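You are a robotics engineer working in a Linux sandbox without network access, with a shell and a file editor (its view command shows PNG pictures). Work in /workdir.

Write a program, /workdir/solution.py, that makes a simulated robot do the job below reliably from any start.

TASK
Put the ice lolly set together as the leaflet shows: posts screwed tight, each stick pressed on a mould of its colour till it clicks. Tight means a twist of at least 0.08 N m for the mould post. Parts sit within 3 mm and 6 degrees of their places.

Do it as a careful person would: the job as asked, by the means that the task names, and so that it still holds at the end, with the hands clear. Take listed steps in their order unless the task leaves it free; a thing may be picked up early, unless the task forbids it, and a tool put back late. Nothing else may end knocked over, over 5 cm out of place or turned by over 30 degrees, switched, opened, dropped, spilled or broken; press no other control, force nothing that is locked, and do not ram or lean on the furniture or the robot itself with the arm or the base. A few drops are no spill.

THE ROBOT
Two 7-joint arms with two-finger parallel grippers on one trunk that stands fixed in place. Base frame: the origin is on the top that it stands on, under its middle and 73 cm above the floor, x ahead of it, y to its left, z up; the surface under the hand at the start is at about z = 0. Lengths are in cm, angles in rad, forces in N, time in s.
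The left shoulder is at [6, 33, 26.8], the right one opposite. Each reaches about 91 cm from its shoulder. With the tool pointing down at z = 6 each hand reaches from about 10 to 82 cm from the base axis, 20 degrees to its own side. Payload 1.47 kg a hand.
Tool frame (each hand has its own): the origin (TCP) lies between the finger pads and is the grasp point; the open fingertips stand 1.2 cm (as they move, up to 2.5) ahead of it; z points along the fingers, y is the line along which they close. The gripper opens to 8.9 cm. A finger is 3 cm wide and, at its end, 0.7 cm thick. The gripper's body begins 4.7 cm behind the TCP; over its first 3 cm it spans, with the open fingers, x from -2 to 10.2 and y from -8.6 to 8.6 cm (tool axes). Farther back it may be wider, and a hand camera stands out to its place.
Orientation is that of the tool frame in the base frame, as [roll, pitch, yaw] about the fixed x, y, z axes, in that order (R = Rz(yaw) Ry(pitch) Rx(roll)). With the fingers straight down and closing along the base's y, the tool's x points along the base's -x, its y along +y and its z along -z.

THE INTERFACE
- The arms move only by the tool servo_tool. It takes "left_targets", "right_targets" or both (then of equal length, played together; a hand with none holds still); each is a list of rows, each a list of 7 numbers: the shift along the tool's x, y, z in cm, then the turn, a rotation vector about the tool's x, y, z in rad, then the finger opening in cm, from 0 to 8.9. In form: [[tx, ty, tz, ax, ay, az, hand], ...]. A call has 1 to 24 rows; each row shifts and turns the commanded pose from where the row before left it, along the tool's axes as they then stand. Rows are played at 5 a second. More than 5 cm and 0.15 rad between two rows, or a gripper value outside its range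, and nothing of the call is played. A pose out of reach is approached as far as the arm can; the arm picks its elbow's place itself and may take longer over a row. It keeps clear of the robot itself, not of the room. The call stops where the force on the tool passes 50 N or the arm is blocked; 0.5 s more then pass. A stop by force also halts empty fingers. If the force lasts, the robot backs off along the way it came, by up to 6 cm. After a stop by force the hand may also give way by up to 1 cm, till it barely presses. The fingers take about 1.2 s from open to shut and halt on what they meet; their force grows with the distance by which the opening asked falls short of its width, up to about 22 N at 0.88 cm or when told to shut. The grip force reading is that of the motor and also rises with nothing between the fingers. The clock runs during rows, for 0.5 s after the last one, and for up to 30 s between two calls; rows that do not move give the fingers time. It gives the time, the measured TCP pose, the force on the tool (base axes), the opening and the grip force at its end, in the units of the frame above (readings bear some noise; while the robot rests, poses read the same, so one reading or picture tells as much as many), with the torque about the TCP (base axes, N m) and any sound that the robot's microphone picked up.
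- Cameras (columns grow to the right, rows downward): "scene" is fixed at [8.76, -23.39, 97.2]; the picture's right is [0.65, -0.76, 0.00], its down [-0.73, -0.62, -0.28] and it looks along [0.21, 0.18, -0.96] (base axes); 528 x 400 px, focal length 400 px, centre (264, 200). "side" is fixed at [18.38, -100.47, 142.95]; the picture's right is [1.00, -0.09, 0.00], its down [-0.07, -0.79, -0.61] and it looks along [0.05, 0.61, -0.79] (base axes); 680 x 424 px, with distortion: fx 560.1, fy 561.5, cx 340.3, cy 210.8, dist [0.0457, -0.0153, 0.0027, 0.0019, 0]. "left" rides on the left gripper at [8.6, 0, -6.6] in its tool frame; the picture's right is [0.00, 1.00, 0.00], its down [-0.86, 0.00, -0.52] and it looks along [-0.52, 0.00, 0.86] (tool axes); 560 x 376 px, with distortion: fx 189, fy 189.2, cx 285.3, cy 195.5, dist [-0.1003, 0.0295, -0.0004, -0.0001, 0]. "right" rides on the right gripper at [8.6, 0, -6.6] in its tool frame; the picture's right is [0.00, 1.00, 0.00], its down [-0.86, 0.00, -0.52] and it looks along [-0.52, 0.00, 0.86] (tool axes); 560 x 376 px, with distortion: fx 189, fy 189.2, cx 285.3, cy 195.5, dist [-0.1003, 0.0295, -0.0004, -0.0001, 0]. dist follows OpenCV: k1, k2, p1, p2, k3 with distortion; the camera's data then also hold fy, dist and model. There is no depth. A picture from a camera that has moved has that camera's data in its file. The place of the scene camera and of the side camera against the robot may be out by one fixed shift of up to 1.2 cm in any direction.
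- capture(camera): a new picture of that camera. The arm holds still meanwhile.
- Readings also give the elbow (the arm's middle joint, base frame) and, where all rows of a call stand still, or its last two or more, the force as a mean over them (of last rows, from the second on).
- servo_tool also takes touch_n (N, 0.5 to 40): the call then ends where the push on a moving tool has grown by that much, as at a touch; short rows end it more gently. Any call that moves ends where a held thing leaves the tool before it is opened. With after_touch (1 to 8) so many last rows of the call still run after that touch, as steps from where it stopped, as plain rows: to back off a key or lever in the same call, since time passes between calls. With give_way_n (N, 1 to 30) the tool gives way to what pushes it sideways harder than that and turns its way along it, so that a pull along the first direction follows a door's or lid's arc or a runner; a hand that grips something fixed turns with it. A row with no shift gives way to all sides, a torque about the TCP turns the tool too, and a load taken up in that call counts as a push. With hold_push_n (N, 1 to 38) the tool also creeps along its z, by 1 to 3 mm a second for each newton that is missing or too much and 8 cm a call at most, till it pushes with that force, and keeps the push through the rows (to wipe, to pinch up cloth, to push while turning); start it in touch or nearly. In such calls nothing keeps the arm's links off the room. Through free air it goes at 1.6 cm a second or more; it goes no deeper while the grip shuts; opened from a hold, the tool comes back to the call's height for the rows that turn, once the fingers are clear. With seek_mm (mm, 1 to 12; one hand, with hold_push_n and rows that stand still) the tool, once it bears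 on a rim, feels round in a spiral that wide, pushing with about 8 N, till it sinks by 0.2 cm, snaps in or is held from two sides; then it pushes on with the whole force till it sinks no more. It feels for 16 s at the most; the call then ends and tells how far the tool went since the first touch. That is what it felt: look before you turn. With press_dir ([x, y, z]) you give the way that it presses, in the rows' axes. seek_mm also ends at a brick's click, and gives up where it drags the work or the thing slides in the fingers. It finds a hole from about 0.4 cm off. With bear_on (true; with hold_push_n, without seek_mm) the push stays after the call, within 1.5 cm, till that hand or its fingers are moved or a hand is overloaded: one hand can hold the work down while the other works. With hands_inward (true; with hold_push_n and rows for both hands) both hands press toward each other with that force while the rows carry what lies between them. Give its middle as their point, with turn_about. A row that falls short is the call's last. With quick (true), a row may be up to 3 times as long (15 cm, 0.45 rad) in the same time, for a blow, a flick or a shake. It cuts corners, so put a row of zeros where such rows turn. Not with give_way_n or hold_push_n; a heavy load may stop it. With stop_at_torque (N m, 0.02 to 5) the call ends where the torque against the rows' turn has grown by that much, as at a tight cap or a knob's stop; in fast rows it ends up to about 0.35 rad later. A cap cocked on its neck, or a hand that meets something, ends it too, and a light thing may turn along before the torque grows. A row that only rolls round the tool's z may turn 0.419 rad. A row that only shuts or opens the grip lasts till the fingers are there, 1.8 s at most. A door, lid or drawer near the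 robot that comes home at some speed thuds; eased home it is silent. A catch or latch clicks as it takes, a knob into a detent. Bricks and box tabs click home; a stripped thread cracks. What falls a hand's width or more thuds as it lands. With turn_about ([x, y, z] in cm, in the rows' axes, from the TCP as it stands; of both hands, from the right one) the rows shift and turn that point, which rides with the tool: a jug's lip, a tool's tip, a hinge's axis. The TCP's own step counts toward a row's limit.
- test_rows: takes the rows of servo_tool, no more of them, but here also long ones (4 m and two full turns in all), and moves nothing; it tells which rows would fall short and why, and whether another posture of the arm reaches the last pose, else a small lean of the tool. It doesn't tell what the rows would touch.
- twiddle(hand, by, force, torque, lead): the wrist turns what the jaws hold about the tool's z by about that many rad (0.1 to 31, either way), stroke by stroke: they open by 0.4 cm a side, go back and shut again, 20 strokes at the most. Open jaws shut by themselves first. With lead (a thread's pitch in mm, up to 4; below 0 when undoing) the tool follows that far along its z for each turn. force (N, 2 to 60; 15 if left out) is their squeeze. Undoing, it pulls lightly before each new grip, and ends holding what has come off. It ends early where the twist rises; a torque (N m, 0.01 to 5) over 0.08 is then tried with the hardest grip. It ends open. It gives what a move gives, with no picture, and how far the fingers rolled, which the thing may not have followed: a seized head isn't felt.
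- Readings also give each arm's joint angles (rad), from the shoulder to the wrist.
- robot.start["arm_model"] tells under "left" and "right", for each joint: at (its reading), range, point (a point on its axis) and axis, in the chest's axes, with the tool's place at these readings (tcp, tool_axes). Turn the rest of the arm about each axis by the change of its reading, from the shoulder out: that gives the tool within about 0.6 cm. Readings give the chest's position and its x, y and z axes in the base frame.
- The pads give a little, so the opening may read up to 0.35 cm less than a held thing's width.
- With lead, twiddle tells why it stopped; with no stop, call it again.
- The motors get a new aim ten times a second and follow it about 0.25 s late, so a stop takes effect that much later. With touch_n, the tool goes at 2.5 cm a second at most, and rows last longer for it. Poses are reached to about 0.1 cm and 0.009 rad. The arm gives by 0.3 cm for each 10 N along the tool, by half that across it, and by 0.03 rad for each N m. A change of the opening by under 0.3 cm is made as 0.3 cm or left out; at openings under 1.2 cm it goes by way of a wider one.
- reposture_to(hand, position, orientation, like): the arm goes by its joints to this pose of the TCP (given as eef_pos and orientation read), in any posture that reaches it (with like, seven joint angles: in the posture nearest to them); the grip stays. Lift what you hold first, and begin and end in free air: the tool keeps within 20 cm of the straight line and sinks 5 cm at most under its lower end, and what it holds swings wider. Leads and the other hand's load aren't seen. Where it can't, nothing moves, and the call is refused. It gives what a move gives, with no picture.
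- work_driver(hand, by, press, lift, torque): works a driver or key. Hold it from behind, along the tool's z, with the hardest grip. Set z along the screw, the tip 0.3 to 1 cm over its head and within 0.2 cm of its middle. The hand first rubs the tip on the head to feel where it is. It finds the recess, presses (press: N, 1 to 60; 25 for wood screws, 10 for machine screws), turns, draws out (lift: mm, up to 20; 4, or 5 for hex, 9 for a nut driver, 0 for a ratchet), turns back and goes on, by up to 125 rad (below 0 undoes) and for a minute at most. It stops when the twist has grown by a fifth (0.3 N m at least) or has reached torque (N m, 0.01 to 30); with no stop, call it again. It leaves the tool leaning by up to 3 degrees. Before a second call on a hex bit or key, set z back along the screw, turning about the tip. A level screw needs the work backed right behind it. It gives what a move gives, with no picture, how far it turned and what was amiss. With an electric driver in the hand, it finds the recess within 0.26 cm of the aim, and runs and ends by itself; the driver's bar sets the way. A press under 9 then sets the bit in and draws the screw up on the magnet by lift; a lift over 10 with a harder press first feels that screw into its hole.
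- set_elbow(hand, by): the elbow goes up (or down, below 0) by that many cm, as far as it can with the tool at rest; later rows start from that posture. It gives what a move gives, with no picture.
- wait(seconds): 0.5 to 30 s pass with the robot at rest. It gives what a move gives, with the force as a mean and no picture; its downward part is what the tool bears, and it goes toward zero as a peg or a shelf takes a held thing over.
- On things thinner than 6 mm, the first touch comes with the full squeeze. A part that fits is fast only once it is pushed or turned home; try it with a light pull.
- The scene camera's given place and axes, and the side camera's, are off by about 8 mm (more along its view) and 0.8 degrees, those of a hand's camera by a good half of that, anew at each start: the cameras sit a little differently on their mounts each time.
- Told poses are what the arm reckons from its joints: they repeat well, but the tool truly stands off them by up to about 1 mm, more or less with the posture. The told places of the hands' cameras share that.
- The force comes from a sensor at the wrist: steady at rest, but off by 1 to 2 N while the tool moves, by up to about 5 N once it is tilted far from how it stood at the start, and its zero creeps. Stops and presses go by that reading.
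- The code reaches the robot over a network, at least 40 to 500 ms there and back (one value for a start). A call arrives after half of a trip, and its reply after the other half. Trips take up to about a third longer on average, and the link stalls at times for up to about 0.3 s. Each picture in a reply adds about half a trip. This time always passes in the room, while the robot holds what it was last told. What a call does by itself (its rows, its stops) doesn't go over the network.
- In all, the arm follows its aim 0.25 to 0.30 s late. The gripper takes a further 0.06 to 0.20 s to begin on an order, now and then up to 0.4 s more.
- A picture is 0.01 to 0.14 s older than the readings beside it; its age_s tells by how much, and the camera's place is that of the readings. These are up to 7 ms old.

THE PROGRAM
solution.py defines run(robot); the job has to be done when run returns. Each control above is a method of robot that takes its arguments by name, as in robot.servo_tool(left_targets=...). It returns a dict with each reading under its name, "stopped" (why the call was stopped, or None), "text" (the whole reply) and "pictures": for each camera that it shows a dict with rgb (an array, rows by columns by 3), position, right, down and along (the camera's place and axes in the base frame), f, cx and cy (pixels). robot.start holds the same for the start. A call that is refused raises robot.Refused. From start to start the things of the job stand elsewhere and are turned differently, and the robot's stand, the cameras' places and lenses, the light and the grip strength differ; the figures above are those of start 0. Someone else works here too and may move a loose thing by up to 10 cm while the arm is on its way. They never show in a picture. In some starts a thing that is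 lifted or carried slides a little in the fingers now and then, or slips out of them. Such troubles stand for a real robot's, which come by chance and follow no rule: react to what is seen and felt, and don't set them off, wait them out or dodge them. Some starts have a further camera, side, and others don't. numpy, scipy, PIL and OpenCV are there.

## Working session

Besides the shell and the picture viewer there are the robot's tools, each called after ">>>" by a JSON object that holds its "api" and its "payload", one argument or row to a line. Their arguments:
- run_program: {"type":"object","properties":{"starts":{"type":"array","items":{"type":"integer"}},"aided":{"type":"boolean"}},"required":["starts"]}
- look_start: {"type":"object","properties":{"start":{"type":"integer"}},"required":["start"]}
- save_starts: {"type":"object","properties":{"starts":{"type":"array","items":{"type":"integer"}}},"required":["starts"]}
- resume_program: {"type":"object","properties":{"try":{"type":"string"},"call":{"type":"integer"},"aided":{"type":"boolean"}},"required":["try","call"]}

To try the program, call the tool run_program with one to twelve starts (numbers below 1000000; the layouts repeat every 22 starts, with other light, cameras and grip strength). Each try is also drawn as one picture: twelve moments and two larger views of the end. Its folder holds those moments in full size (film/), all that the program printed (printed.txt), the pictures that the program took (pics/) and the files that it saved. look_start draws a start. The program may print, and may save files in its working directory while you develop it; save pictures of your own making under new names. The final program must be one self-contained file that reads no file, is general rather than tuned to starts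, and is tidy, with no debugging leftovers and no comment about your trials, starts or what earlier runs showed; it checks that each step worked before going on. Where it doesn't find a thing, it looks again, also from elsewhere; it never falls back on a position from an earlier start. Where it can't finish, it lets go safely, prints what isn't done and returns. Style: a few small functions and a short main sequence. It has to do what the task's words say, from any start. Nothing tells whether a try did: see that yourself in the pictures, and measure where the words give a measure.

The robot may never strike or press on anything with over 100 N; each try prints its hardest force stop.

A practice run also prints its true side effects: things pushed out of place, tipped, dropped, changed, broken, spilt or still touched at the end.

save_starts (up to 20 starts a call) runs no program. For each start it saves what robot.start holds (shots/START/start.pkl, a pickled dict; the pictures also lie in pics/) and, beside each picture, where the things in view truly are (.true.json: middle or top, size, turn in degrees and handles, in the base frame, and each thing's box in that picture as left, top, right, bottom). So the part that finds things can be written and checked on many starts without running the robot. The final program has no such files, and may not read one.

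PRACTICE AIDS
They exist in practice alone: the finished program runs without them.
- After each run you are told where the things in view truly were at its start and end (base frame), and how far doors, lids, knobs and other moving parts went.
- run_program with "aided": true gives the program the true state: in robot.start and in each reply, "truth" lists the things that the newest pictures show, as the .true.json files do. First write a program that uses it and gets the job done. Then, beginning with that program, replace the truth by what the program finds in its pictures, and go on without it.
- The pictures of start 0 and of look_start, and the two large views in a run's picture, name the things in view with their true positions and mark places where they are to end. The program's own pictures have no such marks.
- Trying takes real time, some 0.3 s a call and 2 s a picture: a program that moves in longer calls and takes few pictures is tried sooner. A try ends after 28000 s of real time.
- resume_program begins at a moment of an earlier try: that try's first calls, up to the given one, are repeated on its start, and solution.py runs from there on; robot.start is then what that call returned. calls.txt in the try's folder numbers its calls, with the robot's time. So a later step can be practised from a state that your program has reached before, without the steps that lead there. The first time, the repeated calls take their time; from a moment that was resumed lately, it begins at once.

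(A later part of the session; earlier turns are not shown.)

```bash
cd /workdir; cat src/e_job.py
```

```text
# ------------------------------------------------------------------------------------ the job

# From how high above its seat a part is lowered, and below which height it is in.
ENTRIES = {'post': (2.0, 0.65), 'deck': (2.0, 0.45), 'mould': (6.8, 0.9), 'stick': (6.4, 4.9)}


class Job(Bench):
    def options(self, part, arms):
        """The ways to take the part to a free seat, the easiest first."""
        seats, found = self.seats(part), []
        for arm in arms:
            room = self.room(arm, part)
            for pick, width, cost in grasps(part):
                cost += strain(arm, pick, width + 1.4, room) + 0.3 * self.parked(arm)
                for seat in seats if cost < np.inf else []:
                    place = self.base.pose @ seat @ inv(part.pose) @ pick
                    (reach, _, _, roll, _, _), source = arm.polar(place), arm.polar(pick)
                    total = cost + strain(arm, place, width + 1.0, room) + 0.1 * abs(roll - source[3])
                    total += 2 * (norm((place - pick)[:2, 3]) > 1)
                    if part.kind == 'post':
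                        total += 0.5 * max(0, 18.5 - reach) + 0.01 * source[0]
                    found += [(total, arm, pick, width, place, seat)] if total < np.inf else []
        return [option[1:] for option in sorted(found, key=lambda option: option[0])]

    def plan(self, part, arms):
        refused = []
        for arm, pick, width, place, seat in self.options(part, arms):
            if len(refused) > 40 or any(pick is other for other in refused):
                continue
            self.make_way(arm)
            if abs(arm.joints[2]) > 0.8:
                arm.raise_elbow()
            if not arm.can_follow([raised(pick, 8), pick]):
                refused.append(pick)
            elif not arm.can_follow([raised(pick, 8), raised(place, 7), place]):
                refused.append(place)
            else:
                return arm, pick, width, seat
        raise Trouble(f'no hand can take the {part} to its place')

    def approach(self, part, arms):
        """Brings a hand over the part and looks, anew if the part is not quite where it was thought."""
        for _ in range(4):
            arm, pick, width, seat = self.plan(part, arms)
            arm.opening, before = width + 1.4, part.pose
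            if fit([part], [self.look(arm, raised(pick, 8))], RESTING) < SEEN:
                break
            if drift(before, part.pose) < 1:
                return arm, part.pose @ inv(before) @ pick, width, seat
        raise Trouble(f'the {part} is not where it was')

    def take(self, part, arms):
        arm, pick, width, seat = self.approach(part, arms)
        arm.move(raised(pick, 4))
        if arm.lower(4, 5):
            raise Trouble(f'the fingers met something on the way to the {part}')
        arm.grip(0)
        if abs(arm.width - width) > 0.4:
            raise Trouble(f'the {part} is not in the fingers')
        arm.load, arm.source, arm.held = part, part.pose, inv(arm.pose) @ part.pose
        arm.held[1, 3] -= apply(arm.held, (0, 0, max(GRIPS[part.kind][0], 0)))[1]      # the fingers centre it
        self.pending, part.rack = (part, seat), 0
        return arm, seat

    def offset(self, arm, seat):
        """Where the held part is, seen from its seat."""
        return (inv(self.base.pose @ seat) @ arm.pose @ arm.held)[:3, 3]

    def regard(self, arm, view):
        """Sees whether the held part has slid in the fingers."""
        part = arm.load
        before, freedom = part.pose, [.15, .15, 1, .02, .02, .005] if part is self.deck else [.03, .03, 1, .005, .005, .005]
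        quality = fit([part], [view], np.array(freedom), pivot=pose(arm.pose[:3, 3]), reaches=(12, 7, 4, 2.5, 2))
        if quality > SEEN and (part is self.deck or drift(before, part.pose) > 0.25):
            arm.held = inv(arm.pose) @ part.pose

    def line_up(self, arm, seat, height):
        """Carries the held part to this height over its seat, checking both by sight."""
        if arm.load is self.deck:       # it will hide the base
            self.track(self.look(arm, raised(arm.aim, 9)))
        for _ in range(3):
            view = self.look(arm, raised(self.base.pose @ seat @ inv(arm.held), height + 1))
            self.regard(arm, view)
            if arm.load is self.deck or self.track(view):
                return arm.move(raised(self.base.pose @ seat @ inv(arm.held), height))
        raise Trouble('the set does not stay put')

    def bring(self, part, arms):
        """Takes the part and enters it into its seat."""
        arm, seat = self.take(part, arms)
        height, inside = ENTRIES[part.kind]
        depth = inside - 0.4 if part.kind == 'stick' else -0.4
        if norm(self.offset(arm, seat)[:2]) > 0.7 or self.offset(arm, seat)[2] > inside:
            self.turned = 0
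            self.line_up(arm, seat, height)
            arm.lower(height - depth, 3.5)
        for _ in range(2):
            if self.offset(arm, seat)[2] > inside:
                arm.seek()
                arm.lower(max(self.offset(arm, seat)[2] - depth, 0.2), 3.5)
        if self.offset(arm, seat)[2] > inside + 0.25:
            raise Trouble(f'the {part} does not go into its place')
        return arm, seat

    def let_go(self, arm):
        arm.play([arm.pose])
        arm.load = None
        arm.grip(min(8.9, arm.width + 1.1))
        arm.move(raised(arm.aim, 7))

    def finish(self, arm, part, seat):
        """Lets go, and sees that the part is in its seat."""
        self.let_go(arm)
        part.pose, self.sights = self.base.pose @ seat, []
        part.placed, view = True, self.look(arm)
        try:
            self.track(view)
            if match([part], [view]) < 0.2:
                raise Trouble(f'the {part} does not sit in its place')
        except Trouble:
            part.placed = False
            raise
        self.pending = None

    def screw(self, arm, post):
        """Turns the post home, stroke by stroke, till the twist has twice stopped the hand."""
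        (radius, azimuth, *_), height, room = arm.polar(arm.pose), arm.aim[2, 3], self.room(arm, post)
        height += self.turned * THREAD_PITCH / (2 * np.pi)

        def at(roll, push=0.0):
            return arm.from_polar(radius, azimuth, height - push - self.turned * THREAD_PITCH / (2 * np.pi), roll)

        def rolls(end, step):
            start = arm.polar(arm.aim)[3]
            return np.linspace(start, end, int(abs(end - start) / step) + 2)[1:]

        span, stops, almost = 0.6, 0, THREAD_ANGLE - 2.7
        while span < 1.95 and all(strain(arm, at(side * (span + 0.2)), 3, room) < 9 for side in (1, -1)):
            span += 0.2
        for _ in range(int(16 / span) + 5):
            start, near = arm.polar(arm.aim)[3], self.turned > almost - 0.1
            end, push, step = (-span, 0.7, 0.1) if near else (max(-span, start - almost + self.turned), 0.35, 0.4)
            arm.play([at(start, push)] * 2)
            stops += arm.play([at(roll, push) for roll in rolls(min(end, start), step)], stop_at_torque=0.14)
            now = arm.polar(arm.pose)[3]
            self.turned += start - now
            if stops >= 2 and self.turned > THREAD_ANGLE / 2:
                return
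            if now < 0.6 - span:
                arm.play([at(now)])
                arm.grip(2.9)
                arm.play([at(roll) for roll in rolls(span, 0.41)])
                arm.grip(0)
                if abs(arm.width - GRIPS['post'][1]) > 0.4:
                    break
        raise Trouble(f'the {post} does not come tight')

    def steady(self):
        """Rests the left fingertips on the deck's end, which would tip when a stick is pressed."""
        arm = self.left
        holds = [self.deck.pose @ upright((10.15 + 2 * turn, 0, 0.4), turn) @ tool_pose((0, 0, 0), 0, (0, lean, 0))
                 @ pose((-1.5, 0, -tip_reach(8.9))) for lean in (0.9, 0.72, 0.55) for turn in (0, -0.28)]
        radius, azimuth, *_ = arm.polar(holds[0])
        self.make_way(arm)
        arm.opening, ready = 8.9, arm.from_polar(max(radius - 6, 30), azimuth + 0.35, 28, 1.6)
        self.travel(arm, ready)
        arm.settle(ready)
        for hold in holds:
            if self.room(arm, self.deck).gap(arm.balls(hold)) > 0 and arm.can_follow([raised(hold, 8), hold]):
                self.travel(arm, raised(hold, 1.2))
                if not arm.lower(2, 3) or abs(arm.pose[2, 3] - hold[2, 3]) > 0.5:
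                    raise Trouble('the deck is not felt where it was')
                arm.play([raised(arm.aim, -0.3)] * 2)
                self.steadying, self.sights = True, []
                return
        raise Trouble('the left hand cannot steady the deck')

    def press(self, arm, stick, seat):
        arm.lower(self.offset(arm, seat)[2] + 0.3, 22)
        while 'snap' not in arm.text:
            if arm.push > 36 or (inv(self.base.pose @ seat) @ arm.aim @ arm.held)[2, 3] < -2.5:
                raise Trouble(f'the {stick} does not click')
            arm.play([raised(arm.aim, -0.2)] * 2)

    def next_part(self, kind):
        """The part that is half in already, else the one nearest to a shoulder."""
        def effort(part):
            begun = min(norm((part.position - (self.base.pose @ seat)[:3, 3])[:2]) for seat in self.seats(part)) < 1
            reach = min(norm((part.position - arm.shoulder)[:2]) for arm in self.arms)
            return not begun, -part.position[1] if kind == 'post' else reach
        return min(self.loose(kind), key=effort)

    def mount(self, kind):
        """Puts one more part of this kind into its place."""
        part = self.next_part(kind)
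        if kind == 'stick' and not self.steadying:
            self.steady()
        upright_before = part.stands
        arm, seat = self.bring(part, [self.right] if kind == 'stick' else self.arms)
        if kind == 'post' and not upright_before:       # it cannot be turned in this grip
            self.let_go(arm)
            part.pose = raised(self.base.pose @ seat, CAUGHT['post'][0])
            return self.mount(kind)
        if kind == 'post':
            arm.load = None
            self.screw(arm, part)
        if kind == 'stick':
            arm.load = None
            self.press(arm, part, seat)
        self.finish(arm, part, seat)

    def withdraw(self):
        """Puts back what is held and takes both hands out of the way."""
        for arm in self.arms[::-1]:
            arm.read(self.robot.wait(seconds=1))
            if arm.load and arm.width > 0.3:
                self.travel(arm, raised(arm.source @ inv(arm.held), 6.5))
                arm.lower(6.8, 4)
            if not self.parked(arm):
                self.let_go(arm)
                self.park(arm)
            arm.load = None
        self.steadying = False

    def attempt(self, step, *arguments):
        """Does the step; after a mishap it looks the table over afresh and tries again."""
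        for tries in range(4):
            try:
                if tries:
                    self.withdraw()
                if tries or not self.neighbour:
                    self.survey()
                return step(*arguments)
            except (Trouble, self.robot.Refused) as trouble:
                why = trouble
        raise Trouble(why)


def run(robot):
    job = Job(robot)
    try:
        job.attempt(job.wake)
        for kind in ('post', 'deck', 'mould', 'stick'):
            while job.loose(kind):
                job.attempt(job.mount, kind)
    except Trouble as why:
        print(f'Stopped, as {why}. Not in place:', ', '.join(str(part) for part in job.parts if not part.placed))
    job.attempt(job.withdraw)
```

```bash
cd /workdir; cat src/d_job0.py
```

```text
import pickle
NAMES={'base':'mould base','deck':'mould deck','post':'mould post','mould':'lolly mould','stick':'lolly stick'}
HALF={'base':.95,'deck':.2,'post':3.7,'mould':4.2,'stick':5.1}
COUNT=[0]
def log(*a):
    with open('log.txt','a') as f: print(*[np.round(x,2).tolist() if isinstance(x,(np.ndarray,float)) else x for x in a],file=f)
_read=Arm.read
def read2(self,reply):
    _read(self,reply)
    for l in reply['text'].split('\n'):
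        if 'heard' in l: log('   HEARD',reply['t'],l)
Arm.read=read2
_cf=Arm.can_follow
def cf2(self,stops):
    poses = self.route(stops)
    rows = self.rows(poses[::-(len(poses) // 24 + 1)][::-1])
    t=self.robot.test_rows(**{self.side + '_targets': rows})['text']
    if 'fall short' in t: log('   TEST',len(rows),t[:300].replace('\n',' '))
    return 'fall short' not in t
Arm.can_follow=cf2

class Job:
    def __init__(self, robot):
        self.robot = robot
        self.arms = self.left, self.right = Arm(robot, 'left'), Arm(robot, 'right')
        self.parts, self.furniture, self.steadying = [], [], False

    def other(self, arm):
        return self.right if arm is self.left else self.left

    def all(self, kind):
        return [part for part in self.parts if part.kind == kind]

    def room(self, arm, without=None, own_column=True):
        other = self.other(arm)
        boxes = FIXTURES + self.furniture + [box for p in self.parts if p is not without for box in p.boxes()]
        boxes.append((pose(other.shoulder * [1, 1, .5]), (0, 0, 16), 4.8))
        if own_column:
            boxes.append((pose(arm.shoulder * [1, 1, .5]), (0, 0, 16), 8))
        if self.steadying and arm is self.right:
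            boxes += [(pose(ball[:3]), (0, 0, 0), ball[3] - 0.3) for ball in other.balls()]
        return Room(boxes)

    def travel(self, arm, goal, load=None):
        room, tried = self.room(arm, load, own_column=False), []
        cargo = np.zeros((0, 3)) if load is None else apply(arm.held, np.vstack(PIECES[load.kind]))
        for height in np.arange(min(arm.aim[2, 3], goal[2, 3]), 40, 1.5):
            ends = [raised(end, max(0, height - end[2, 3])) for end in (arm.aim, goal)]
            way = arm.route(ends, 2.5)[len(arm.route(ends[:1], 2.5)) - 1:]
            gap = min(room.gap(np.vstack([arm.balls(p), np.c_[apply(p, cargo), np.zeros(len(cargo))]])) for p in way)
            tried.append((min(gap, 0.9) - 0.005 * height, ends))
            if gap > 0.9:
                break
        ends = max(tried, key=lambda t: t[0])[1] if tried else []
        stops = [arm.aim] + ends + [goal]
        arm.move(*[b for a, b in zip(stops, stops[1:]) if not np.allclose(a, b)] or [goal])

    def park(self, arm):
        spot = arm.from_polar(38, 0.95 * arm.sign, 36, np.clip(arm.polar(arm.aim)[3], -1.6, 1.6))
        if norm(spot[:3, 3] - arm.aim[:3, 3]) > 5:
            self.travel(arm, spot)

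    def make_way(self, arm):
        if not self.steadying:
            self.park(self.other(arm))
        self.busy = arm

    def plan(self, part, targets, arms):
        options = []
        for arm in arms:
            room = self.room(arm, part)
            for pick, width, cost in grasps(part):
                cost += strain(arm, pick, width + 1.4, room) + 0.3 * (arm is not self.busy)
                if cost == np.inf or (part.kind == 'post' and pick[2, 2] > -0.99):
                    continue
                for support, seat in targets:
                    place = support.pose @ seat @ inv(part.pose) @ pick
                    total = cost + strain(arm, place, width + 1.0, room) + 0.1 * abs(arm.polar(place)[3] - arm.polar(pick)[3])
                    if part.kind == 'post':
                        total += 0.5 * max(0, 18.5 - arm.polar(place)[0]) + 0.01 * arm.polar(pick)[0]
                    if total < np.inf:
                        options.append((total, arm, pick, width, place, support, seat))
        refused = set()
        for total, arm, pick, width, place, support, seat in sorted(options, key=lambda o: o[0]):
            if id(pick) in refused or len(refused) > 40:
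                continue
            self.make_way(arm)
            arm.opening = width + 1.4
            if not arm.can_follow([raised(pick, 8), pick]):
                refused.add(id(pick))
            elif arm.can_follow([raised(pick, 8), raised(place, 7), place]):
                log('plan', str(part), arm.side, 'cost', total, 'width', width, arm.polar(pick), arm.polar(place), len(options))
                return arm, pick, width, support, seat
            else:
                refused.add(id(place))
            log('   rejected', arm.side, total, width, arm.polar(pick), arm.polar(place))
        raise Trouble(f'no hand can take the {part} to its place')

    def look(self, arm, tag, part=None):
        r = dict(self.robot.capture(camera=arm.side))
        r.update(tool=arm.pose, width=arm.width, side=arm.side, tag=tag, parts=[(p.kind, p.colour, p.pose, p.placed) for p in self.parts],
                 index=None if part is None else self.parts.index(part))
        pickle.dump(r, open(f'{COUNT[0]:03d}_{tag}.pkl', 'wb')); COUNT[0] += 1
        return r

    def true(self, r, kind, where):
        mid = apply(where, (0, 0, HALF[kind]))
        ts = [t for t in r['truth'] if t['name'] == NAMES[kind]]
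        if not ts:
            log('   not in view', kind); return where, 0
        t = min(ts, key=lambda t: norm(mid - t['centre']))
        yaw = yaw_of(where)
        if kind != 'post':
            yaw += wrap(2 * (np.radians(t['yaw']) - yaw)) / 2
        new = upright(np.array(t['centre']) - HALF[kind] * UP, yaw)
        if norm(new[:3, 3] - where[:3, 3]) > 0.25 or t['tilt'] > 1 or abs(wrap(yaw - yaw_of(where))) > 0.035:
            log('   DIFF', r['tag'], kind, 'by', new[:3, 3] - where[:3, 3], 'yaw', np.degrees(wrap(yaw - yaw_of(where))), 'tilt', t['tilt'])
        return new, t['tilt']

    def refresh(self, r):
        base, deck = self.all('base')[0], self.all('deck')[0]
        old = base.pose
        base.pose = self.true(r, 'base', old)[0]
        base.pose[2, 3] = 0
        for p in self.parts:
            if p.placed and p is not base:
                p.pose = base.pose @ inv(old) @ p.pose

    def survey(self):
        for arm in self.arms:
            arm.play([raised(arm.aim, h) for h in np.linspace(0, 37 - arm.aim[2, 3], 6)[1:]])
        seen = {}
        self.left.move(self.left.from_polar(36, 0.5, 38, self.left.polar(self.left.aim)[3]))
        for arm, ys in ((self.left, (22, 2)), (self.right, (-22, -48))):
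            arm.settle(tool_pose((33, ys[0], 38), 0))
            for y in ys:
                arm.move(tool_pose((33, y, 38), 0))
                r = self.look(arm, 'survey')
                pic = r['pictures'][arm.side]
                for t in r['truth']:
                    seen[(t['name'], tuple(np.round(t['centre'], 0)))] = t
            self.park(arm)
        for (name, _), t in seen.items():
            centre = t['centre']
            kind = [k for k in NAMES if NAMES[k] == name]
            if kind:
                self.parts.append(Part(kind[0], upright(np.array(centre) - HALF[kind[0]] * UP, np.radians(t['yaw'] % 180))))
        log([str(p) for p in self.parts])
        for kind, top, order in (('mould', 3.0, 'oyp yop'), ('stick', 5.8, 'poy ypo')):
            group = self.all(kind)
            rack = upright(np.mean([p.position for p in group], 0) * [1, 1, 0], yaw_of(group[0].pose))
            self.furniture.append((raised(rack, top / 2), (8, 8.3, top / 2), 0))
            for p in group:
                x, y, _ = apply(inv(rack), p.position)
                c = (order[4:] if x > 0 else order[:3])[1 - int(round(y / 6))]
                p.colour = {'o': 'orange', 'y': 'yellow', 'p': 'purple'}[c] if kind == 'stick' else {'o': 'orange', 'y': 'yellow', 'p': 'purple'}[('yop' if x > 0 else 'opy')[1 - int(round(y / 6))]]
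        deck = self.all('deck')[0]
        self.furniture.append((pose(deck.position * [1, 1, 0] + [7.5, 0, 0], (0, 0.66, 0)) @ pose((5, 0, 17)), (5, 24, 17), 0))
        self.furniture += [(deck.pose @ pose((x, 0, -1)), (1, 5, 1), 0) for x in (-7.8, 7.8)]
        for arm in self.arms:
            self.make_way(arm)
            _, azimuth, *_ = arm.polar(deck.pose @ DOWNWARD)
            for roll, side, height in ((-1.6, 0, 15), (0, 4, 17), (1.6, 0, 15), (0.4, -6, 13)):
                heading = azimuth + roll
                spot = deck.position + upright((0, 0, 0), heading)[:3, :3] @ [-3, side, height]
                c = arm.polar(tool_pose(spot, heading)); over = max(0, c[0] - 66); c[0] -= over
                self.travel(arm, arm.from_polar(*c))
                self.look(arm, 'calib', deck)

    def fetch(self, part, targets, arms=None):
        for _ in range(3):
            arm, pick, width, support, seat = self.plan(part, targets, arms or self.arms)
            self.make_way(arm)
            self.travel(arm, raised(pick, 8))
            before = part.pose
            r = self.look(arm, 'pre_' + part.kind, part)
            part.pose, tilt = self.true(r, part.kind, before)
            if tilt > 10: raise Trouble('lies')
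            if norm(part.position - before[:3, 3]) < 1:
                break
        pick = part.pose @ inv(before) @ pick
        arm.move(raised(pick, 4))
        if arm.lower(4, 5):
            raise Trouble(f'the fingers met something on the way to the {part}')
        arm.grip(0)
        log('   gripped', arm.width, arm.push, arm.pose[:3, 3] - pick[:3, 3])
        if abs(arm.width - width) > 0.4:
            raise Trouble(f'the {part} is not in the fingers')
        arm.held = inv(arm.pose) @ part.pose
        arm.held[1, 3] = 0
        return arm, support, seat

    def line_up(self, arm, part, support, seat, height):
        if part.kind == 'deck':
            arm.move(raised(arm.aim, 9)); self.refresh(self.look(arm, 'lifted_deck', part))
        self.travel(arm, raised(support.pose @ seat @ inv(arm.held), height + 1), part)
        r = self.look(arm, 'over_' + part.kind, part)
        self.refresh(r)
        now, tilt = self.true(r, part.kind, arm.pose @ arm.held)
        log('   in hand', arm.width, 'shift', (inv(arm.pose) @ now)[:3, 3] - arm.held[:3, 3], 'tilt', tilt)
        if tilt < 3:
            arm.held = inv(arm.pose) @ now
        arm.move(raised(support.pose @ seat @ inv(arm.held), height))

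    def above(self, arm, support, seat):
        return (inv(support.pose @ seat) @ arm.pose @ arm.held)[2, 3]

    def let_go(self, arm, part, support, seat):
        arm.play([arm.pose])
        arm.grip(min(8.9, arm.width + 1.1))
        part.pose, part.placed = support.pose @ seat, True
        arm.move(raised(arm.aim, 7))
        r = self.look(arm, 'done_' + part.kind, part)
        self.refresh(r); self.true(r, part.kind, part.pose)

    def screw(self, arm, post):
        room, turned = self.room(arm, post), 0
        r, az, z, roll, _, _ = arm.polar(arm.aim)
        r, az = arm.polar(arm.pose)[:2]
        span = 0.6
        while span < 1.95 and all(strain(arm, arm.from_polar(r, az, z, s * (span + 0.2)), 3, room) < 9 for s in (1, -1)):
            span += 0.2
        log('   span', span, 'r', r)
        def at(roll, depth=0):
            return arm.from_polar(r, az, z - depth - turned * THREAD_PITCH / 2 / np.pi, roll)
        def rolls(end, step):
            start = arm.polar(arm.aim)[3]
            return np.linspace(start, end, int(abs(end - start) / step) + 2)[1:]
        stops = 0
        for stroke in range(int(14 / span) + 5):
            start = arm.polar(arm.aim)[3]
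            near = turned > 15.9
            end = -span if near else max(-span, start - (16 - turned))
            push = 0.7 if near else 0.35
            arm.play([at(start, push)] * 2); f0, m0 = arm.push, arm.twist
            stop = arm.play([at(a, push) for a in rolls(end, 0.1 if near else 0.4)], stop_at_torque=0.14)
            now = arm.polar(arm.pose)[3]
            turned += start - now
            log('   stroke', turned, 'f', f0, arm.push, 'm', m0, arm.twist, arm.pose[:3, 3], stop)
            stops += stop
            if stops >= 2: return
            if now > -span + 0.6: continue
            arm.play([at(now)])
            arm.grip(2.9)
            arm.play([at(a) for a in rolls(span, 0.41)])
            arm.grip(0)
        raise Trouble('the post does not come tight')

    def fit_post(self, post, ends):
        base = self.all('base')[0]
        arm, base, seat = self.fetch(post, [(base, upright((end * STUD_X, 0, BOSS_TOP), k * np.pi / 3)) for end in ends for k in range(6)])
        self.line_up(arm, post, base, seat, 2.0)
        arm.lower(2.2, 3)
        log('   touch', self.above(arm, base, seat))
        if self.above(arm, base, seat) > 0.8:
            arm.play([arm.aim] * 4, hold_push_n=8, seek_mm=4); arm.aim = arm.pose
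            log('   seek', self.above(arm, base, seat), arm.stopped)
        self.screw(arm, post)
        self.let_go(arm, post, base, seat)
        ends.remove(np.sign(seat[0, 3]))

    def lay(self, part, targets, entry):
        arm, support, seat = self.fetch(part, targets)
        self.line_up(arm, part, support, seat, entry + 0.8)
        felt = arm.lower(entry + 1.3, 4)
        log('   seat', felt, self.above(arm, support, seat))
        if self.above(arm, support, seat) > 0.4:
            raise Trouble('does not seat')
        self.let_go(arm, part, support, seat)
        return seat

    def steady(self):
        arm, deck = self.left, self.all('deck')[0]
        self.make_way(arm)
        hold = deck.pose @ tool_pose((10.15, 0, 2.32), 0, (0, 0.9, 0))
        arm.opening = 8.9
        ok = arm.can_follow([raised(hold, 8), hold])
        log('steady', ok, arm.polar(hold), arm.joints)
        self.travel(arm, raised(hold, 8))
        arm.move(raised(hold, 1.2))
        felt = arm.lower(2, 3)
        arm.play([raised(arm.aim, -0.3)] * 2)
        log('   held', felt, arm.pose[2, 3] - hold[2, 3], arm.push, arm.joints)
        self.steadying = True
        self.look(arm, 'steady')

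    def press(self, stick, moulds):
        arm, mould, seat = self.fetch(stick, [(m, upright((0, 0, STICK_SEAT), k * np.pi)) for m in moulds for k in range(2)], [self.right])
        self.line_up(arm, stick, mould, seat, 6.4)
        if arm.lower(2.6, 4):
            raise Trouble('blade does not enter')
        arm.lower(4.1, 22)
        while 'heard' not in arm.text and arm.push < 24 and self.above(arm, mould, seat) > -1:
            arm.play([raised(arm.aim, -0.2)] * 2)
        log('   pressed', arm.push, self.above(arm, mould, seat), [l for l in arm.text.split('\n') if 'heard' in l], arm.joints)
        self.let_go(arm, stick, mould, seat)
        mould.capped = True

    def mishap(self, part, why):
        log('TROUBLE', str(part), why)
        arm = self.busy
        log(arm.text)
        self.robot.wait(seconds=2)
        arm.move(raised(arm.aim, 8))
        self.look(arm, 'mishap', part)
        if arm.width > 0.3 and arm.opening == 0:
            raise Trouble('still holding')
        arm.opening = 8.9
        c = arm.polar(arm.aim)
        self.travel(arm, arm.from_polar(np.clip(c[0], 25, 60), c[1], 30, 0))
        r = self.look(arm, 'search', part)
        log([(t['name'], t['centre'], t['yaw'], t['tilt']) for t in r['truth'] if t['tilt'] > 3])
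        if part.kind in ('post', 'deck'):
            raise Trouble('stop')


def run(robot):
    job = Job(robot)
    job.busy = None
    job.survey()
    def nearest_first(kind):
        return sorted(job.all(kind), key=lambda p: min(norm((p.position - arm.shoulder)[:2]) for arm in job.arms))
    def attempt(part, step, *args):
        log('t', job.busy.text.split('\n')[0], str(part))
        try:
            return step(part, *args)
        except Trouble as why:
            job.mishap(part, why)
    base, deck = job.all('base')[0], job.all('deck')[0]
    ends = [1, -1]
    for post in sorted(job.all('post'), key=lambda p: -p.position[1]):
        attempt(post, job.fit_post, ends)
    attempt(deck, job.lay, [(base, pose((0, 0, DECK_SEAT)))], 1.2)
    slots = list(SLOTS)
    for mould in nearest_first('mould'):
        seat = attempt(mould, job.lay, [(deck, upright((x, y, MOULD_SEAT), k * np.pi)) for c, x, y in slots if c == mould.colour for k in range(2)], 6.0)
        if seat is not None:
            slots.remove((mould.colour, seat[0, 3], seat[1, 3]))
    job.steady()
    for stick in nearest_first('stick'):
        moulds = [m for m in job.all('mould') if m.placed and m.colour == stick.colour and not hasattr(m, 'capped')]
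        if moulds:
            attempt(stick, job.press, moulds)
    job.left.move(raised(job.left.aim, 8)); job.steadying = False
    job.park(job.left)
```

```bash
cd /workdir; for f in data vis fake v4 v6 v7 v8 v9 show showp mont tab; do echo "## $f"; cat dev/$f.py; done; ls runs; ls runs/020_start0 | head; ls runs/020_start0/pics | head -50
```

```text
## data
import pickle,glob,json,numpy as np,sys,os
RUNS=sorted(glob.glob('/workdir/runs/019_*')+glob.glob('/workdir/runs/020_*'),key=lambda d:int(d.split('start')[-1]))
def recs(d,tag=''):
    out=[]
    for f in sorted(glob.glob(d+f'/[0-9]*_{tag}*.pkl')):
        r=pickle.load(open(f,'rb'));r['file']=f;r['pic']=r['pictures'][r['side']];out.append(r)
    return out
def start_truth(n):
    T={}
    for f in glob.glob(f'/workdir/shots/{n%22}/pics/*.true.json'):
        for t in json.load(open(f))['things']:T[(t['name'],tuple(t['centre']))]=t
    return list(T.values())
## vis
import sys,time;sys.path.insert(0,'/workdir/dev')
for f in('a_base','b_vision','c_plan'):exec(open(f'/workdir/src/{f}.py').read())
from data import *
from mont import mont
np.set_printoptions(precision=2,suppress=True,linewidth=200)
NAMES={'base':'mould base','deck':'mould deck','post':'mould post','mould':'lolly mould','stick':'lolly stick'}
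HALF={'base':.95,'deck':.2,'post':3.7,'mould':4.2,'stick':5.1}
class FArm:
    def __init__(s,cal=None):
        s.mount,s.white=(np.zeros(6),np.full(3,150,np.float32)) if cal is None else (cal[0][:6].copy(),np.float32(cal[1]))
def mkview(r,arm):
    b=hand_balls(r['width'])[:-2];v=View(arm,r['pic'],np.c_[apply(r['tool'],b[:,:3]),b[:,3]]);v.r=r;return v
def mkparts(r):
    P=[]
    for k,c,T,pl in r['parts']:
        p=Part(k,T.copy(),c);p.placed=pl;P.append(p)
    return P
def racks(P):
    return [Box(upright(p.position*[1,1,0]+[0,0,t/2],yaw_of(p.pose)),(3.4,2.4,t/2),0) for p in P if not p.placed and (t:={'mould':3.0,'stick':5.8}.get(p.kind))]
def mkroom(P,without,extra=[]):
    return Room([Box(pose((0,0,-60)),(1,1,1),0)]+extra+[b for p in P if p is not without for b in p.boxes()])
def err(part,truth):
    mid=apply(part.pose,(0,0,HALF[part.kind]));t=min([t for t in truth if t['name']==NAMES[part.kind]],key=lambda t:norm(mid-t['centre']))
    return np.r_[mid-t['centre'],0 if part.kind=='post' else np.degrees(wrap(2*(yaw_of(part.pose)-np.radians(t['yaw'])))/2)]
def draw(v,parts,room,sc=4,size=50,shade=None):
    p=parts[0];c=v.project(p.points()).mean(0).round().astype(int);x0,y0=np.clip(c-size,0,[560-2*size,376-2*size])
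    im=v.picture['rgb'] if shade is None else np.repeat((v.map(p.shade).clip(0,1)*255).astype(np.uint8)[...,None],3,2)
    im=(255*(im[y0:y0+2*size,x0:x0+2*size]/255.)**.7).astype(np.uint8);im=cv2.resize(im,None,fx=sc,fy=sc,interpolation=cv2.INTER_CUBIC)
    for p in parts:
        for q in v.outline(p,room)[1]:cv2.circle(im,tuple(((q-[x0,y0]+.5)*sc).astype(int).tolist()),1,(0,255,255),-1)
    return im
CAL=pickle.load(open('/tmp/cal.pkl','rb'))[0]
## fake
"""kinematic stand-in for the robot, to catch coding errors offline"""
import pickle,json,glob,numpy as np,sys,os,runpy,time
from scipy.spatial.transform import Rotation as Rot
class Fake:
    def __init__(s,n):
        s.start=pickle.load(open(f'/workdir/shots/{n}/start.pkl','rb'));s.r={k:v for k,v in s.start.items() if k!='pictures'};s.r['stopped']=None;s.r['text']='t: 0'
        T={}
        for f in glob.glob(f'/workdir/shots/{n}/pics/*.true.json'):
            for t in json.load(open(f))['things']:T[(t['name'],tuple(t['centre']))]=dict(t,box=[5,5,9,9])
        s.truth=list(T.values());s.t=0;s.calls=0;s.held={};s.n=0
    def q7(s,side):
        p=s.r[side+'_eef_pos'];R=Rot.from_euler('xyz',s.r[side+'_orientation']).as_matrix();sg=1 if side=='left' else -1
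        w=np.array(p)-24.7*R[:,2];a=np.arctan2(R[1,0],R[0,0])-np.arctan2(w[1]-33*sg,w[0]-6)
        s.r[side+'_joint angles']=[0]*6+[sg*((a+np.pi)%(2*np.pi)-np.pi)]
    def servo_tool(s,**k):
        side='left' if 'left_targets' in k else 'right';rows=k[side+'_targets'];assert 1<=len(rows)<=24
        p=np.array(s.r[side+'_eef_pos'],float);R=Rot.from_euler('xyz',s.r[side+'_orientation']).as_matrix()
        for r in rows:
            assert np.linalg.norm(r[:3])<=5,r
            assert np.linalg.norm(r[3:6])<=(0.419 if np.linalg.norm(r[3:5])<1e-3 else 0.15),r
            assert 0<=r[6]<=8.9
            p=p+R@r[:3];R=R@Rot.from_rotvec(r[3:6]).as_matrix()
        s.r[side+'_eef_pos']=list(p);s.r[side+'_orientation']=list(Rot.from_matrix(R).as_euler('xyz'));g=rows[-1][6]
        s.r['stopped']=None;s.r['text']='t: %.1f'%s.t;s.r['t']=s.t
        if g==0:
            if side not in s.held:
                t=min(s.truth,key=lambda t:np.linalg.norm(np.array(t['centre'])-p-R[:,2]*3));a=np.radians(t['yaw']);al=abs(R[0,1]*np.cos(a)+R[1,1]*np.sin(a))>.7
                w={'mould post':(1.9,1.9),'mould deck':(2.8,2.8),'lolly mould':(2.26,4.5),'lolly stick':(.8,1.6),'mould base':(0,0)}[t['name']][int(al)]
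                s.held[side]=(t,R.T@(t['centre']-p),w,R.T@[np.cos(a),np.sin(a),0])
            t,o,g,u=s.held[side];t['centre']=list(p+R@o);t['yaw']=np.degrees(np.arctan2((R@u)[1],(R@u)[0]))
            if t['name']=='lolly stick':s.r['text']+='\nheard: snap'
        else:s.held.pop(side,None)
        if 'stop_at_torque' in k:
            s.n+=1
            if s.n%6 in(5,0):s.r['stopped']='x';s.r['text']+='amount asked'
        s.r[side+'_grip_width']=g;s.t+=.7+.2*len(rows);s.calls+=1;s.q7(side)
        return dict(s.r)
    def reposture_to(s,hand,position,orientation,like):
        s.r[hand+'_eef_pos']=position;s.r[hand+'_orientation']=orientation;s.q7(hand);return dict(s.r)
    def test_rows(s,**k):
        assert len(list(k.values())[0])<=24;return {'text':'ok'}
    def wait(s,seconds):return dict(s.r)
    def capture(s,camera):return {'pictures':{camera:{'rgb':np.zeros((10,10,3))}},'truth':[dict(t) for t in s.truth]}
os.makedirs('/tmp/fk',exist_ok=True);os.chdir('/tmp/fk')
for n in sys.argv[1:]:
    f=Fake(int(n));t=time.time();print('=====',n)
    try:runpy.run_path('/workdir/solution.py')['run'](f)
    except Exception as e:
        import traceback;traceback.print_exc()
    print('sim',f.t,'calls',f.calls,'cpu',time.time()-t)
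## v4
from vis import *
ims=[]
for tag in sys.argv[1:]:
  E=[];Q=[];t0=time.time();rng=np.random.default_rng(0)
  for d in RUNS:
    for k,r in enumerate(recs(d,tag)):
        v=mkview(r,FArm(CAL[d,r['side']]));P=mkparts(r);p=P[r['index']];room=mkroom(P,p,racks(P))
        p.pose=pose(np.r_[rng.normal(0,.2,2),0])@p.pose@upright((0,0,0),rng.normal(0,.03))
        q=fit(p,[v],room,RESTING);e=err(p,r['truth']);E.append(e);Q.append(q)
        if k==1 and len(ims)<4*(sys.argv.index(tag)) :ims+=[draw(v,[p],room,5,36),draw(v,[p],room,5,36,1)]
  E=np.array(E);print(tag,len(E),'mean',E.mean(0),'rms',np.sqrt((E**2).mean(0)),'max',abs(E).max(0),'q',np.percentile(Q,[0,10,50,100]),round((time.time()-t0)/len(E),3))
mont(ims,4,'v/a.png')
## v6
from vis import *
REST={'base':0,'deck':2.0,'post':0,'mould':.6,'stick':.8};FLOOR={'mould':3.4,'stick':6.0}
for d in RUNS[int(sys.argv[1])::2]:
    t0=time.time();arms={s:FArm() for s in('left','right')};S=[mkview(r,arms[r['side']]) for r in recs(d,'survey')];C=[mkview(r,arms[r['side']]) for r in recs(d,'calib')]
    truth=start_truth(int(d.split('start')[-1]));free=mkroom([],None);ALL=np.ones(GRID.shape[:2],bool);print('==',d[-7:])
    for a in arms.values():a.white[:]=1.6*np.median([np.median(v.rgb[:200]) for v in S if v.arm is a])
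    deck=Part('deck',None);sp=spots(deck,S,[pose((0,0,2))],ALL,3);deck.pose=sp[0][1]
    print('deck',np.array([s for s,_ in sp]),err(deck,truth),end=' ')
    for a in arms.values():
        fit(deck,[v for v in S if v.arm is a],free,RESTING)
        V=[v for v in C if v.arm is a];q=fit(deck,V,free,np.array([2,2,.002,.001,.001,.3]),calibrate=a,reaches=(14,9,6,3,2,2))
        a.white=np.median(np.vstack([sample(v.rgb,v.project(apply(deck.pose,np.c_[np.linspace(-8,8,30),np.zeros(30),np.full(30,.4)]))[None])[0] for v in V]),0)
        print('| %.2f'%q,err(deck,truth),abs(a.mount-CAL[d,V[0].r['side']][0][:6]).max().round(2),end=' ')
    print();P=[deck];ok=(abs(GRID[...,1]-deck.position[1])<50)&(GRID[...,0]<deck.position[0]+14)
    for kind,col,n in [('base',None,1)]+[(k,c,2) for k in('stick','mould') for c in('orange','yellow','purple')]+[('post',None,2)]:
        out=[];al=ok&((GRID[...,0]<deck.position[0]+6.5)|(kind=='post'))
        for sc,T in spots(Part(kind,None,col),S+C,[pose((0,0,REST[kind]))],al,n+2,FLOOR.get(kind,0)):
            p=Part(kind,T,col);room=mkroom(P,None,racks([p]));V=sorted(S+C,key=lambda v:norm(v.eye[:3,3]-p.position)+1e3*(not v.shows(v.project(p.points().mean(0)[None]))[0]))[:5]
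            q=fit(p,V,room,RESTING,reaches=(4,3,2));out.append((sc,q,err(p,truth),p))
        P+=[o[3] for o in out[:n]]
        print(' ',kind,col,' '.join('(%.2f %.2f e%.1f a%d)'%(s,q,norm(e[:2]),abs(e[3])) for s,q,e,_ in out))
    print('  t',round(time.time()-t0,1))
## v7
from vis import *
ims=[]
for d in RUNS:
    n=int(d.split('start')[-1])
    truth=start_truth(n);A={s:FArm(CAL[d,s]) for s in('left','right')};S=[mkview(r,A[r['side']]) for r in recs(d,'survey')+recs(d,'calib')]
    dk=[t for t in truth if t['name']=='mould deck'][0]
    ts=sorted([t for t in truth if t['name']=='mould post'],key=lambda t:t['centre'][1])
    out=[]
    for t in ts:
        p=Part('post',pose(np.array(t['centre'])*[1,1,0]));room=mkroom([],None)
        al=norm(GRID-p.position[:2],axis=2)<1
        out.append((np.round(np.array(t['centre'][:2])-dk['centre'][:2],1).tolist(),round(float(spots(p,S,[pose()],al,1)[0][0]),2),round(float(spots(p,S[:4],[pose()],al,1)[0][0]),2)))
    al=(abs(GRID[...,1]-dk['centre'][1])<50)&(GRID[...,0]<dk['centre'][0]+14)
    print(n,out,[(round(float(s),2),(T[:2,3]-dk['centre'][:2]).round().tolist()) for s,T in spots(p,S,[pose()],al,6)])
    if n not in(5,7,10,17):continue
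    p=Part('post',pose(np.array(ts[0]['centre'])*[1,1,0]))
    print([round(float(match(p,[v],room)),2) for v in S])
    V=sorted(S,key=lambda v:norm(v.eye[:3,3]-p.position)+1e3*(not v.shows(v.project(p.points().mean(0)[None]))[0]))[:3]
    for v in V: ims+=[draw(v,[p],room,3,36),draw(v,[p],room,3,36,1)]
mont(ims,6,'v/a.png')
## v8
from vis import *
rng=np.random.default_rng(0)
def setup(r):
    P=mkparts(r);base=P[[p.kind for p in P].index('base')];G=[base]+[p for p in P if p.placed and p is not base]
    t=[t for t in r['truth'] if t['name']==NAMES['base']]
    if not t:return None
    t=t[0];T=upright([*t['centre'][:2],0],yaw_of(base.pose)+wrap(2*(np.radians(t['yaw'])-yaw_of(base.pose)))/2)
    T=pose(np.r_[rng.normal(0,.2,2),0])@T@upright((0,0,0),rng.normal(0,.02));M=T@inv(base.pose)
    for p in G:p.pose=M@p.pose
    if r['tag'].startswith(('over','lifted')):
        h=P[r['index']];ts=[t for t in r['truth'] if t['name']==NAMES[h.kind]]
        t=min(ts,key=lambda t:norm(r['tool'][:3,3]+r['tool'][:3,2]*3-t['centre']));h.pose=upright(np.array(t['centre'])-HALF[h.kind]*UP,np.radians(t['yaw']))
    return P,G,mkroom(P,None,racks([p for p in P if p.position[2]<1]))
def show(tag,E,Q):
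    E=np.array(E);print(tag,len(E),'mean',E.mean(0)[[0,1,3]],'rms',np.sqrt((E**2).mean(0))[[0,1,3]],'max',abs(E).max(0)[[0,1,3]],'q',np.percentile(Q,[0,10,50,100]))
if __name__=='__main__':
  for tag in ['over_post','done_post','pre_deck','lifted_deck','done_deck','over_mould','done_mould','over_stick','done_stick']:
    E=[];Q=[];Q2=[];t0=time.time()
    for d in RUNS:
      for r in recs(d,tag):
        x=setup(r)
        if x is None:continue
        P,G,room=x;v=mkview(r,FArm(CAL[d,r['side']]))
        Q.append(fit(G,[v],room,RESTING));E.append(err(G[0],r['truth']))
        if tag.startswith('done'):Q2.append(match([P[r['index']]],[v],room))
    show(tag,E,Q)
    if Q2:print('    own',np.percentile(Q2,[0,10,50,100]),(time.time()-t0)/len(E))
  for combo in ([0,1],[1,2],[0,1,2]):
    E=[];Q=[]
    for d in RUNS:
        R=[recs(d,'done_post')[-1],recs(d,'pre_deck')[-1],recs(d,'lifted_deck')[-1]];P,G,room=setup(R[1])
        Q.append(fit(G,[mkview(R[k],FArm(CAL[d,R[k]['side']])) for k in combo],room,RESTING));E.append(err(G[0],R[1]['truth']))
    show(str(combo),E,Q)
## v9
from vis import *
rng=np.random.default_rng(0);ims=[]
for tag in ['over_post','over_deck','over_mould','over_stick']:
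  E=[];Q=[];N=[];F=[];G=[];c=0
  for d in RUNS:
    for k,r in enumerate(recs(d,tag)):
        v=mkview(r,FArm(CAL[d,r['side']]));P=mkparts(r);h=P[r['index']];ts=[t for t in r['truth'] if t['name']==NAMES[h.kind]]
        t=min(ts,key=lambda t:norm(r['tool'][:3,3]+r['tool'][:3,2]*3-t['centre']));T=upright(np.array(t['centre'])-HALF[h.kind]*UP,np.radians(t['yaw']));h.placed=True
        if t['tilt']>1:continue
        tool=r['tool'];h.pose=tool@pose([rng.normal(0,.15),0,rng.normal(0,.3)],(0,rng.normal(0,.03),0))@inv(tool)@T
        room=mkroom(P,h,racks(P));key={'post':(0,0,0),'deck':(9.9,0,0),'mould':(0,0,0),'stick':(0,0,6)}[h.kind]
        e0=tool[:3,:3].T@(apply(h.pose,key)-apply(T,key))
        q=fit(h,[v],room,np.array([.15,.05,1,.005,.05,.005]),pivot=tool);Q.append(q);N.append(len(v.outline(h,room)[0]))
        E.append(tool[:3,:3].T@(apply(h.pose,key)-apply(T,key)));F.append(e0);G.append(np.degrees(np.arccos(h.pose[2,2])))
        if k==1-(h.kind=='deck') and c<4:c+=1;ims.append(draw(v,[h],room,2,80) if h.kind!='deck' else cv2.resize(draw(v,[h],room,1,180),(320,320)))
  E=np.array(E);F=np.array(F);print(tag,len(E),'before',np.sqrt((F**2).mean(0)),'mean',E.mean(0),'rms',np.sqrt((E**2).mean(0)),'max',abs(E).max(0),'tilt',np.percentile(G,[50,100]),'q',np.percentile(Q,[0,10,50,100]),'n',np.percentile(N,[0,10,50]))
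mont(ims,4,'v/a.png')
## show
import sys,numpy as np,cv2
sys.path.insert(0,'/workdir/dev')
from mont import mont
from PIL import Image
# usage: show.py out scale cols files...
out,sc,cols=sys.argv[1],float(sys.argv[2]),int(sys.argv[3])
ims=[]
for f in sys.argv[4:]:
    crop=None
    if ':' in f:
        f,c=f.split(':');crop=[int(x) for x in c.split(',')]
    im=np.array(Image.open(f).convert('RGB'))
    if crop: im=im[crop[1]:crop[3],crop[0]:crop[2]]
    g=0.75
    im=(255*(im/255.)**g).astype(np.uint8)
    im=cv2.resize(im,None,fx=sc,fy=sc,interpolation=cv2.INTER_CUBIC)
    cv2.putText(im,f.split('/')[-1],(3,12),0,0.4,(255,255,0))
    ims.append(im)
mont(ims,cols,out)
## showp
import sys,numpy as np,cv2,pickle
from mont import mont
out,sc,cols=sys.argv[1],float(sys.argv[2]),int(sys.argv[3])
ims=[]
for f in sys.argv[4:]:
    crop=None
    if ':' in f:
        f,c=f.split(':');crop=[int(x) for x in c.split(',')]
    im=list(pickle.load(open(f,'rb'))['pictures'].values())[0]['rgb']
    if crop: im=im[crop[1]:crop[3],crop[0]:crop[2]]
    im=(255*(im/255.)**0.75).astype(np.uint8)
    im=cv2.resize(im,None,fx=sc,fy=sc,interpolation=cv2.INTER_CUBIC)
    cv2.putText(im,f.split('/')[-1],(3,12),0,0.4,(255,255,0))
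    ims.append(im)
mont(ims,cols,out)
## mont
import pickle,sys,numpy as np
from PIL import Image
def mont(ims,cols,name):
    h=max(i.shape[0] for i in ims);w=max(i.shape[1] for i in ims)
    rows=(len(ims)+cols-1)//cols
    M=np.zeros((rows*h,cols*w,3),np.uint8)
    for k,i in enumerate(ims):
        M[k//cols*h:k//cols*h+i.shape[0],k%cols*w:k%cols*w+i.shape[1]]=i
    Image.fromarray(M).save(name)
if __name__=='__main__':
    S=[pickle.load(open(f'shots/{s}/start.pkl','rb')) for s in range(22)]
    mont([s['pictures']['scene']['rgb'] for s in S[:12]],4,'v/scene_a.png')
    mont([s['pictures']['scene']['rgb'] for s in S[12:]],4,'v/scene_b.png')
    mont([s['pictures']['left']['rgb'] for s in S[:12]],3,'v/left_a.png')
## tab
import json,glob,pickle
for s in range(22):
    T={}
    for f in glob.glob(f'shots/{s}/pics/*.true.json'):
        for t in json.load(open(f))['things']:
            T[(t['name'],tuple(t['centre']))]=t
    st=pickle.load(open(f'shots/{s}/start.pkl','rb'))
    print('START',s,st['left_eef_pos'],st['right_eef_pos'],list(st['pictures']), st['pictures']['scene']['position'], st['chest position'])
    for n in ['mould base','mould deck','mould post','lolly mould','lolly stick']:
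        L=[t for k,t in sorted(T.items()) if k[0]==n]
        if L: print('  ',n,L[0]['size'],L[0]['foot_top_z'],[ (t['centre'][0],t['centre'][1],t['yaw']) for t in L])
    print('   other',[k for k in T if k[0] not in ['mould base','mould deck','mould post','lolly mould','lolly stick']])
003_start0
004_start0
005_start1
005_start2
006_start2
007_start1
008_start1
009_start1
010_start1
011_start1
012_start1
013_start1
014_start2
015_start2
016_start1
017_start0
018_start0
018_start1
018_start10
018_start12
018_start13
018_start14
018_start17
018_start2
018_start20
018_start5
018_start7
018_start8
019_start1
019_start12
020_start0
020_start10
020_start13
020_start14
020_start17
020_start2
020_start20
020_start3
020_start4
020_start5
020_start7
020_start8
021_start2
022_start2
023_start0
024_start12
025_start12
000_survey.pkl
001_survey.pkl
002_survey.pkl
003_survey.pkl
004_calib.pkl
005_calib.pkl
006_calib.pkl
007_calib.pkl
008_calib.pkl
009_calib.pkl
000_left.json
000_left.png
000_right.json
000_right.png
000_scene.json
000_scene.png
000_side.json
000_side.png
008_left.json
008_left.png
010_left.json
010_left.png
016_right.json
016_right.png
018_right.json
018_right.png
024_left.json
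024_left.png
027_left.json
027_left.png
029_left.json
029_left.png
032_left.json
032_left.png
038_right.json
038_right.png
040_right.json
040_right.png
043_right.json
043_right.png
045_right.json
045_right.png
050_right.json
050_right.png
056_right.json
056_right.png
104_right.json
104_right.png
108_right.json
108_right.png
114_right.json
114_right.png
163_right.json
163_right.png
167_right.json
167_right.png
173_right.json
173_right.png
175_right.json
175_right.png
```

View /workdir/start0/pics/000_side.png

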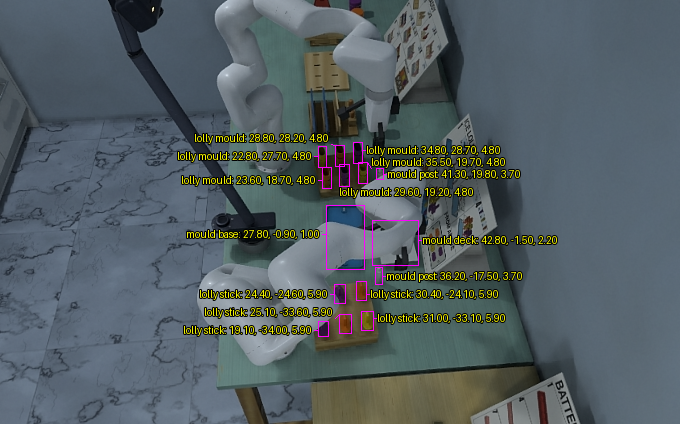

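```bash
cd /workdir; head -60 runs/020_start0/log.txt | cut -c1-200; ls runs/020_start0 | grep -v pkl
```

```text
['base', 'deck', 'mould', 'mould', 'mould', 'mould', 'mould', 'mould', 'post', 'post', 'stick', 'stick', 'stick', 'stick', 'stick', 'stick']
t t: 73.7 post
plan post right cost 0.64 width 1.9 [63.51, 0.98, 6.5, 1.48, 0.0, -0.0] [47.69, 1.08, 7.35, 1.46, 0.0, -0.0] 288
   gripped 1.88 0.1 [0.05, 0.04, 0.08]
   in hand 1.88 shift [-0.03, -0.03, -0.03] tilt 0
   touch 1.03
   seek 0.45 stopped in row 4 (right hand): it sank and bears again, or is held from two sides; the commanded pose is now the measured one
   span 2.0 r 47.93
   stroke 3.44 f 6.1 5.1 m -0.02 0.01 [28.77, 9.3, 7.73] False
   stroke 7.44 f 6.4 4.2 m -0.01 0.02 [28.79, 9.26, 7.56] False
   stroke 11.45 f 5.9 3.7 m -0.01 0.0 [28.78, 9.28, 7.45] False
   stroke 15.45 f 6.2 3.2 m -0.01 0.01 [28.76, 9.29, 7.35] False
   stroke 15.99 f 6.2 5.5 m -0.02 0.02 [28.77, 9.28, 7.3] False
   stroke 18.77 f 13.2 0.1 m 0.0 -0.04 [28.77, 9.41, 7.22] True
   stroke 18.82 f 11.5 -0.1 m -0.03 -0.02 [28.79, 9.48, 7.17] True
   DIFF done_post base by [0.7, 0.5, 0.05] yaw 3.0 tilt 0
t t: 155.6 post
plan post right cost 0.36 width 1.9 [33.95, 0.47, 6.5, 1.62, 0.0, -0.0] [31.72, 0.8, 7.3, 1.79, 0.0, -0.0] 144
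   gripped 1.92 0.2 [0.14, 0.07, 0.09]
   in hand 1.92 shift [-0.08, 0.06, -0.09] tilt 1
   touch 0.54
   span 2.0 r 31.72
   stroke 3.79 f 7.2 6.9 m 0.01 0.0 [28.21, -10.2, 7.73] False
   stroke 7.79 f 6.9 4.6 m 0.01 0.02 [28.21, -10.27, 7.6] False
   stroke 11.79 f 7.0 4.8 m 0.01 0.02 [28.21, -10.26, 7.48] False
   stroke 15.78 f 7.1 3.8 m 0.0 0.02 [28.16, -10.22, 7.32] False
   stroke 16.0 f 7.2 7.3 m 0.0 0.0 [28.21, -10.27, 7.3] False
   stroke 18.92 f 16.2 0.1 m -0.01 0.0 [28.28, -10.09, 7.16] True
   stroke 19.77 f 13.0 8.2 m 0.11 0.18 [28.33, -10.11, 6.9] False
   stroke 19.92 f 16.5 0.4 m 0.01 0.01 [28.35, -10.07, 7.09] True
   DIFF done_post base by [0.8, 0.1, 0.05] yaw -2.0 tilt 0
t t: 247.7 deck
plan deck right cost 0.03 width 2.9 [48.44, 0.71, 3.47, 0.9, 0.0, -0.0] [40.15, 0.95, 8.47, 0.55, 0.0, -0.0] 4
   gripped 2.8 1.1 [0.02, -0.04, 0.12]
   in hand 2.8 shift [-0.01, 0.01, -0.04] tilt 0
   seat True 0.06
t t: 269.0 yellow mould
plan yellow mould right cost 0.01 width 2.3 [62.98, 1.3, 9.64, 0.36, 0.0, -0.0] [38.86, 1.01, 10.44, 0.49, 0.0, -0.0] 176
   gripped 2.28 0.3 [0.1, 0.05, 0.1]
   in hand 2.28 shift [-0.05, -0.01, 0.01] tilt 0
   seat True -0.02
t t: 291.9 orange mould
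plan orange mould right cost 0.0 width 2.3 [54.61, 1.24, 9.64, 0.42, 0.0, -0.0] [44.01, 1.07, 10.44, 0.43, 0.0, -0.0] 208
   gripped 2.28 0.2 [0.05, 0.04, 0.08]
   in hand 2.28 shift [0.06, -0.03, 0.02] tilt 1
   seat True -0.01
t t: 313.2 orange mould
plan orange mould left cost 0.34 width 2.3 [23.3, -0.21, 9.64, 1.87, 0.0, -0.0] [38.32, -0.81, 10.44, 2.31, 0.0, -0.0] 100
   gripped 2.28 0.3 [-0.11, -0.08, 0.08]
   in hand 2.28 shift [0.01, 0.01, -0.03] tilt 1
   seat True 0.04
t t: 342.7 purple mould
plan purple mould left cost 0.03 width 2.3 [27.34, -0.53, 9.64, -0.95, 0.0, -0.0] [46.63, -0.99, 10.44, -0.65, 0.0, -0.0] 206
   gripped 2.28 0.4 [-0.07, -0.03, 0.06]
   in hand 2.28 shift [-0.05, -0.01, 0.04] tilt 0
   seat True -0.05
t t: 368.5 purple mould
plan purple mould left cost 0.08 width 2.3 [29.12, -0.15, 9.64, -1.34, 0.0, -0.0] [43.67, -1.08, 10.44, -0.56, 0.0, -0.0] 48
   gripped 2.28 0.6 [-0.02, 0.01, -0.08]
   in hand 2.28 shift [-0.1, 0.06, -0.12] tilt 0
calls.txt
film
film.png
log.txt
pics
printed.txt
solution.py
```

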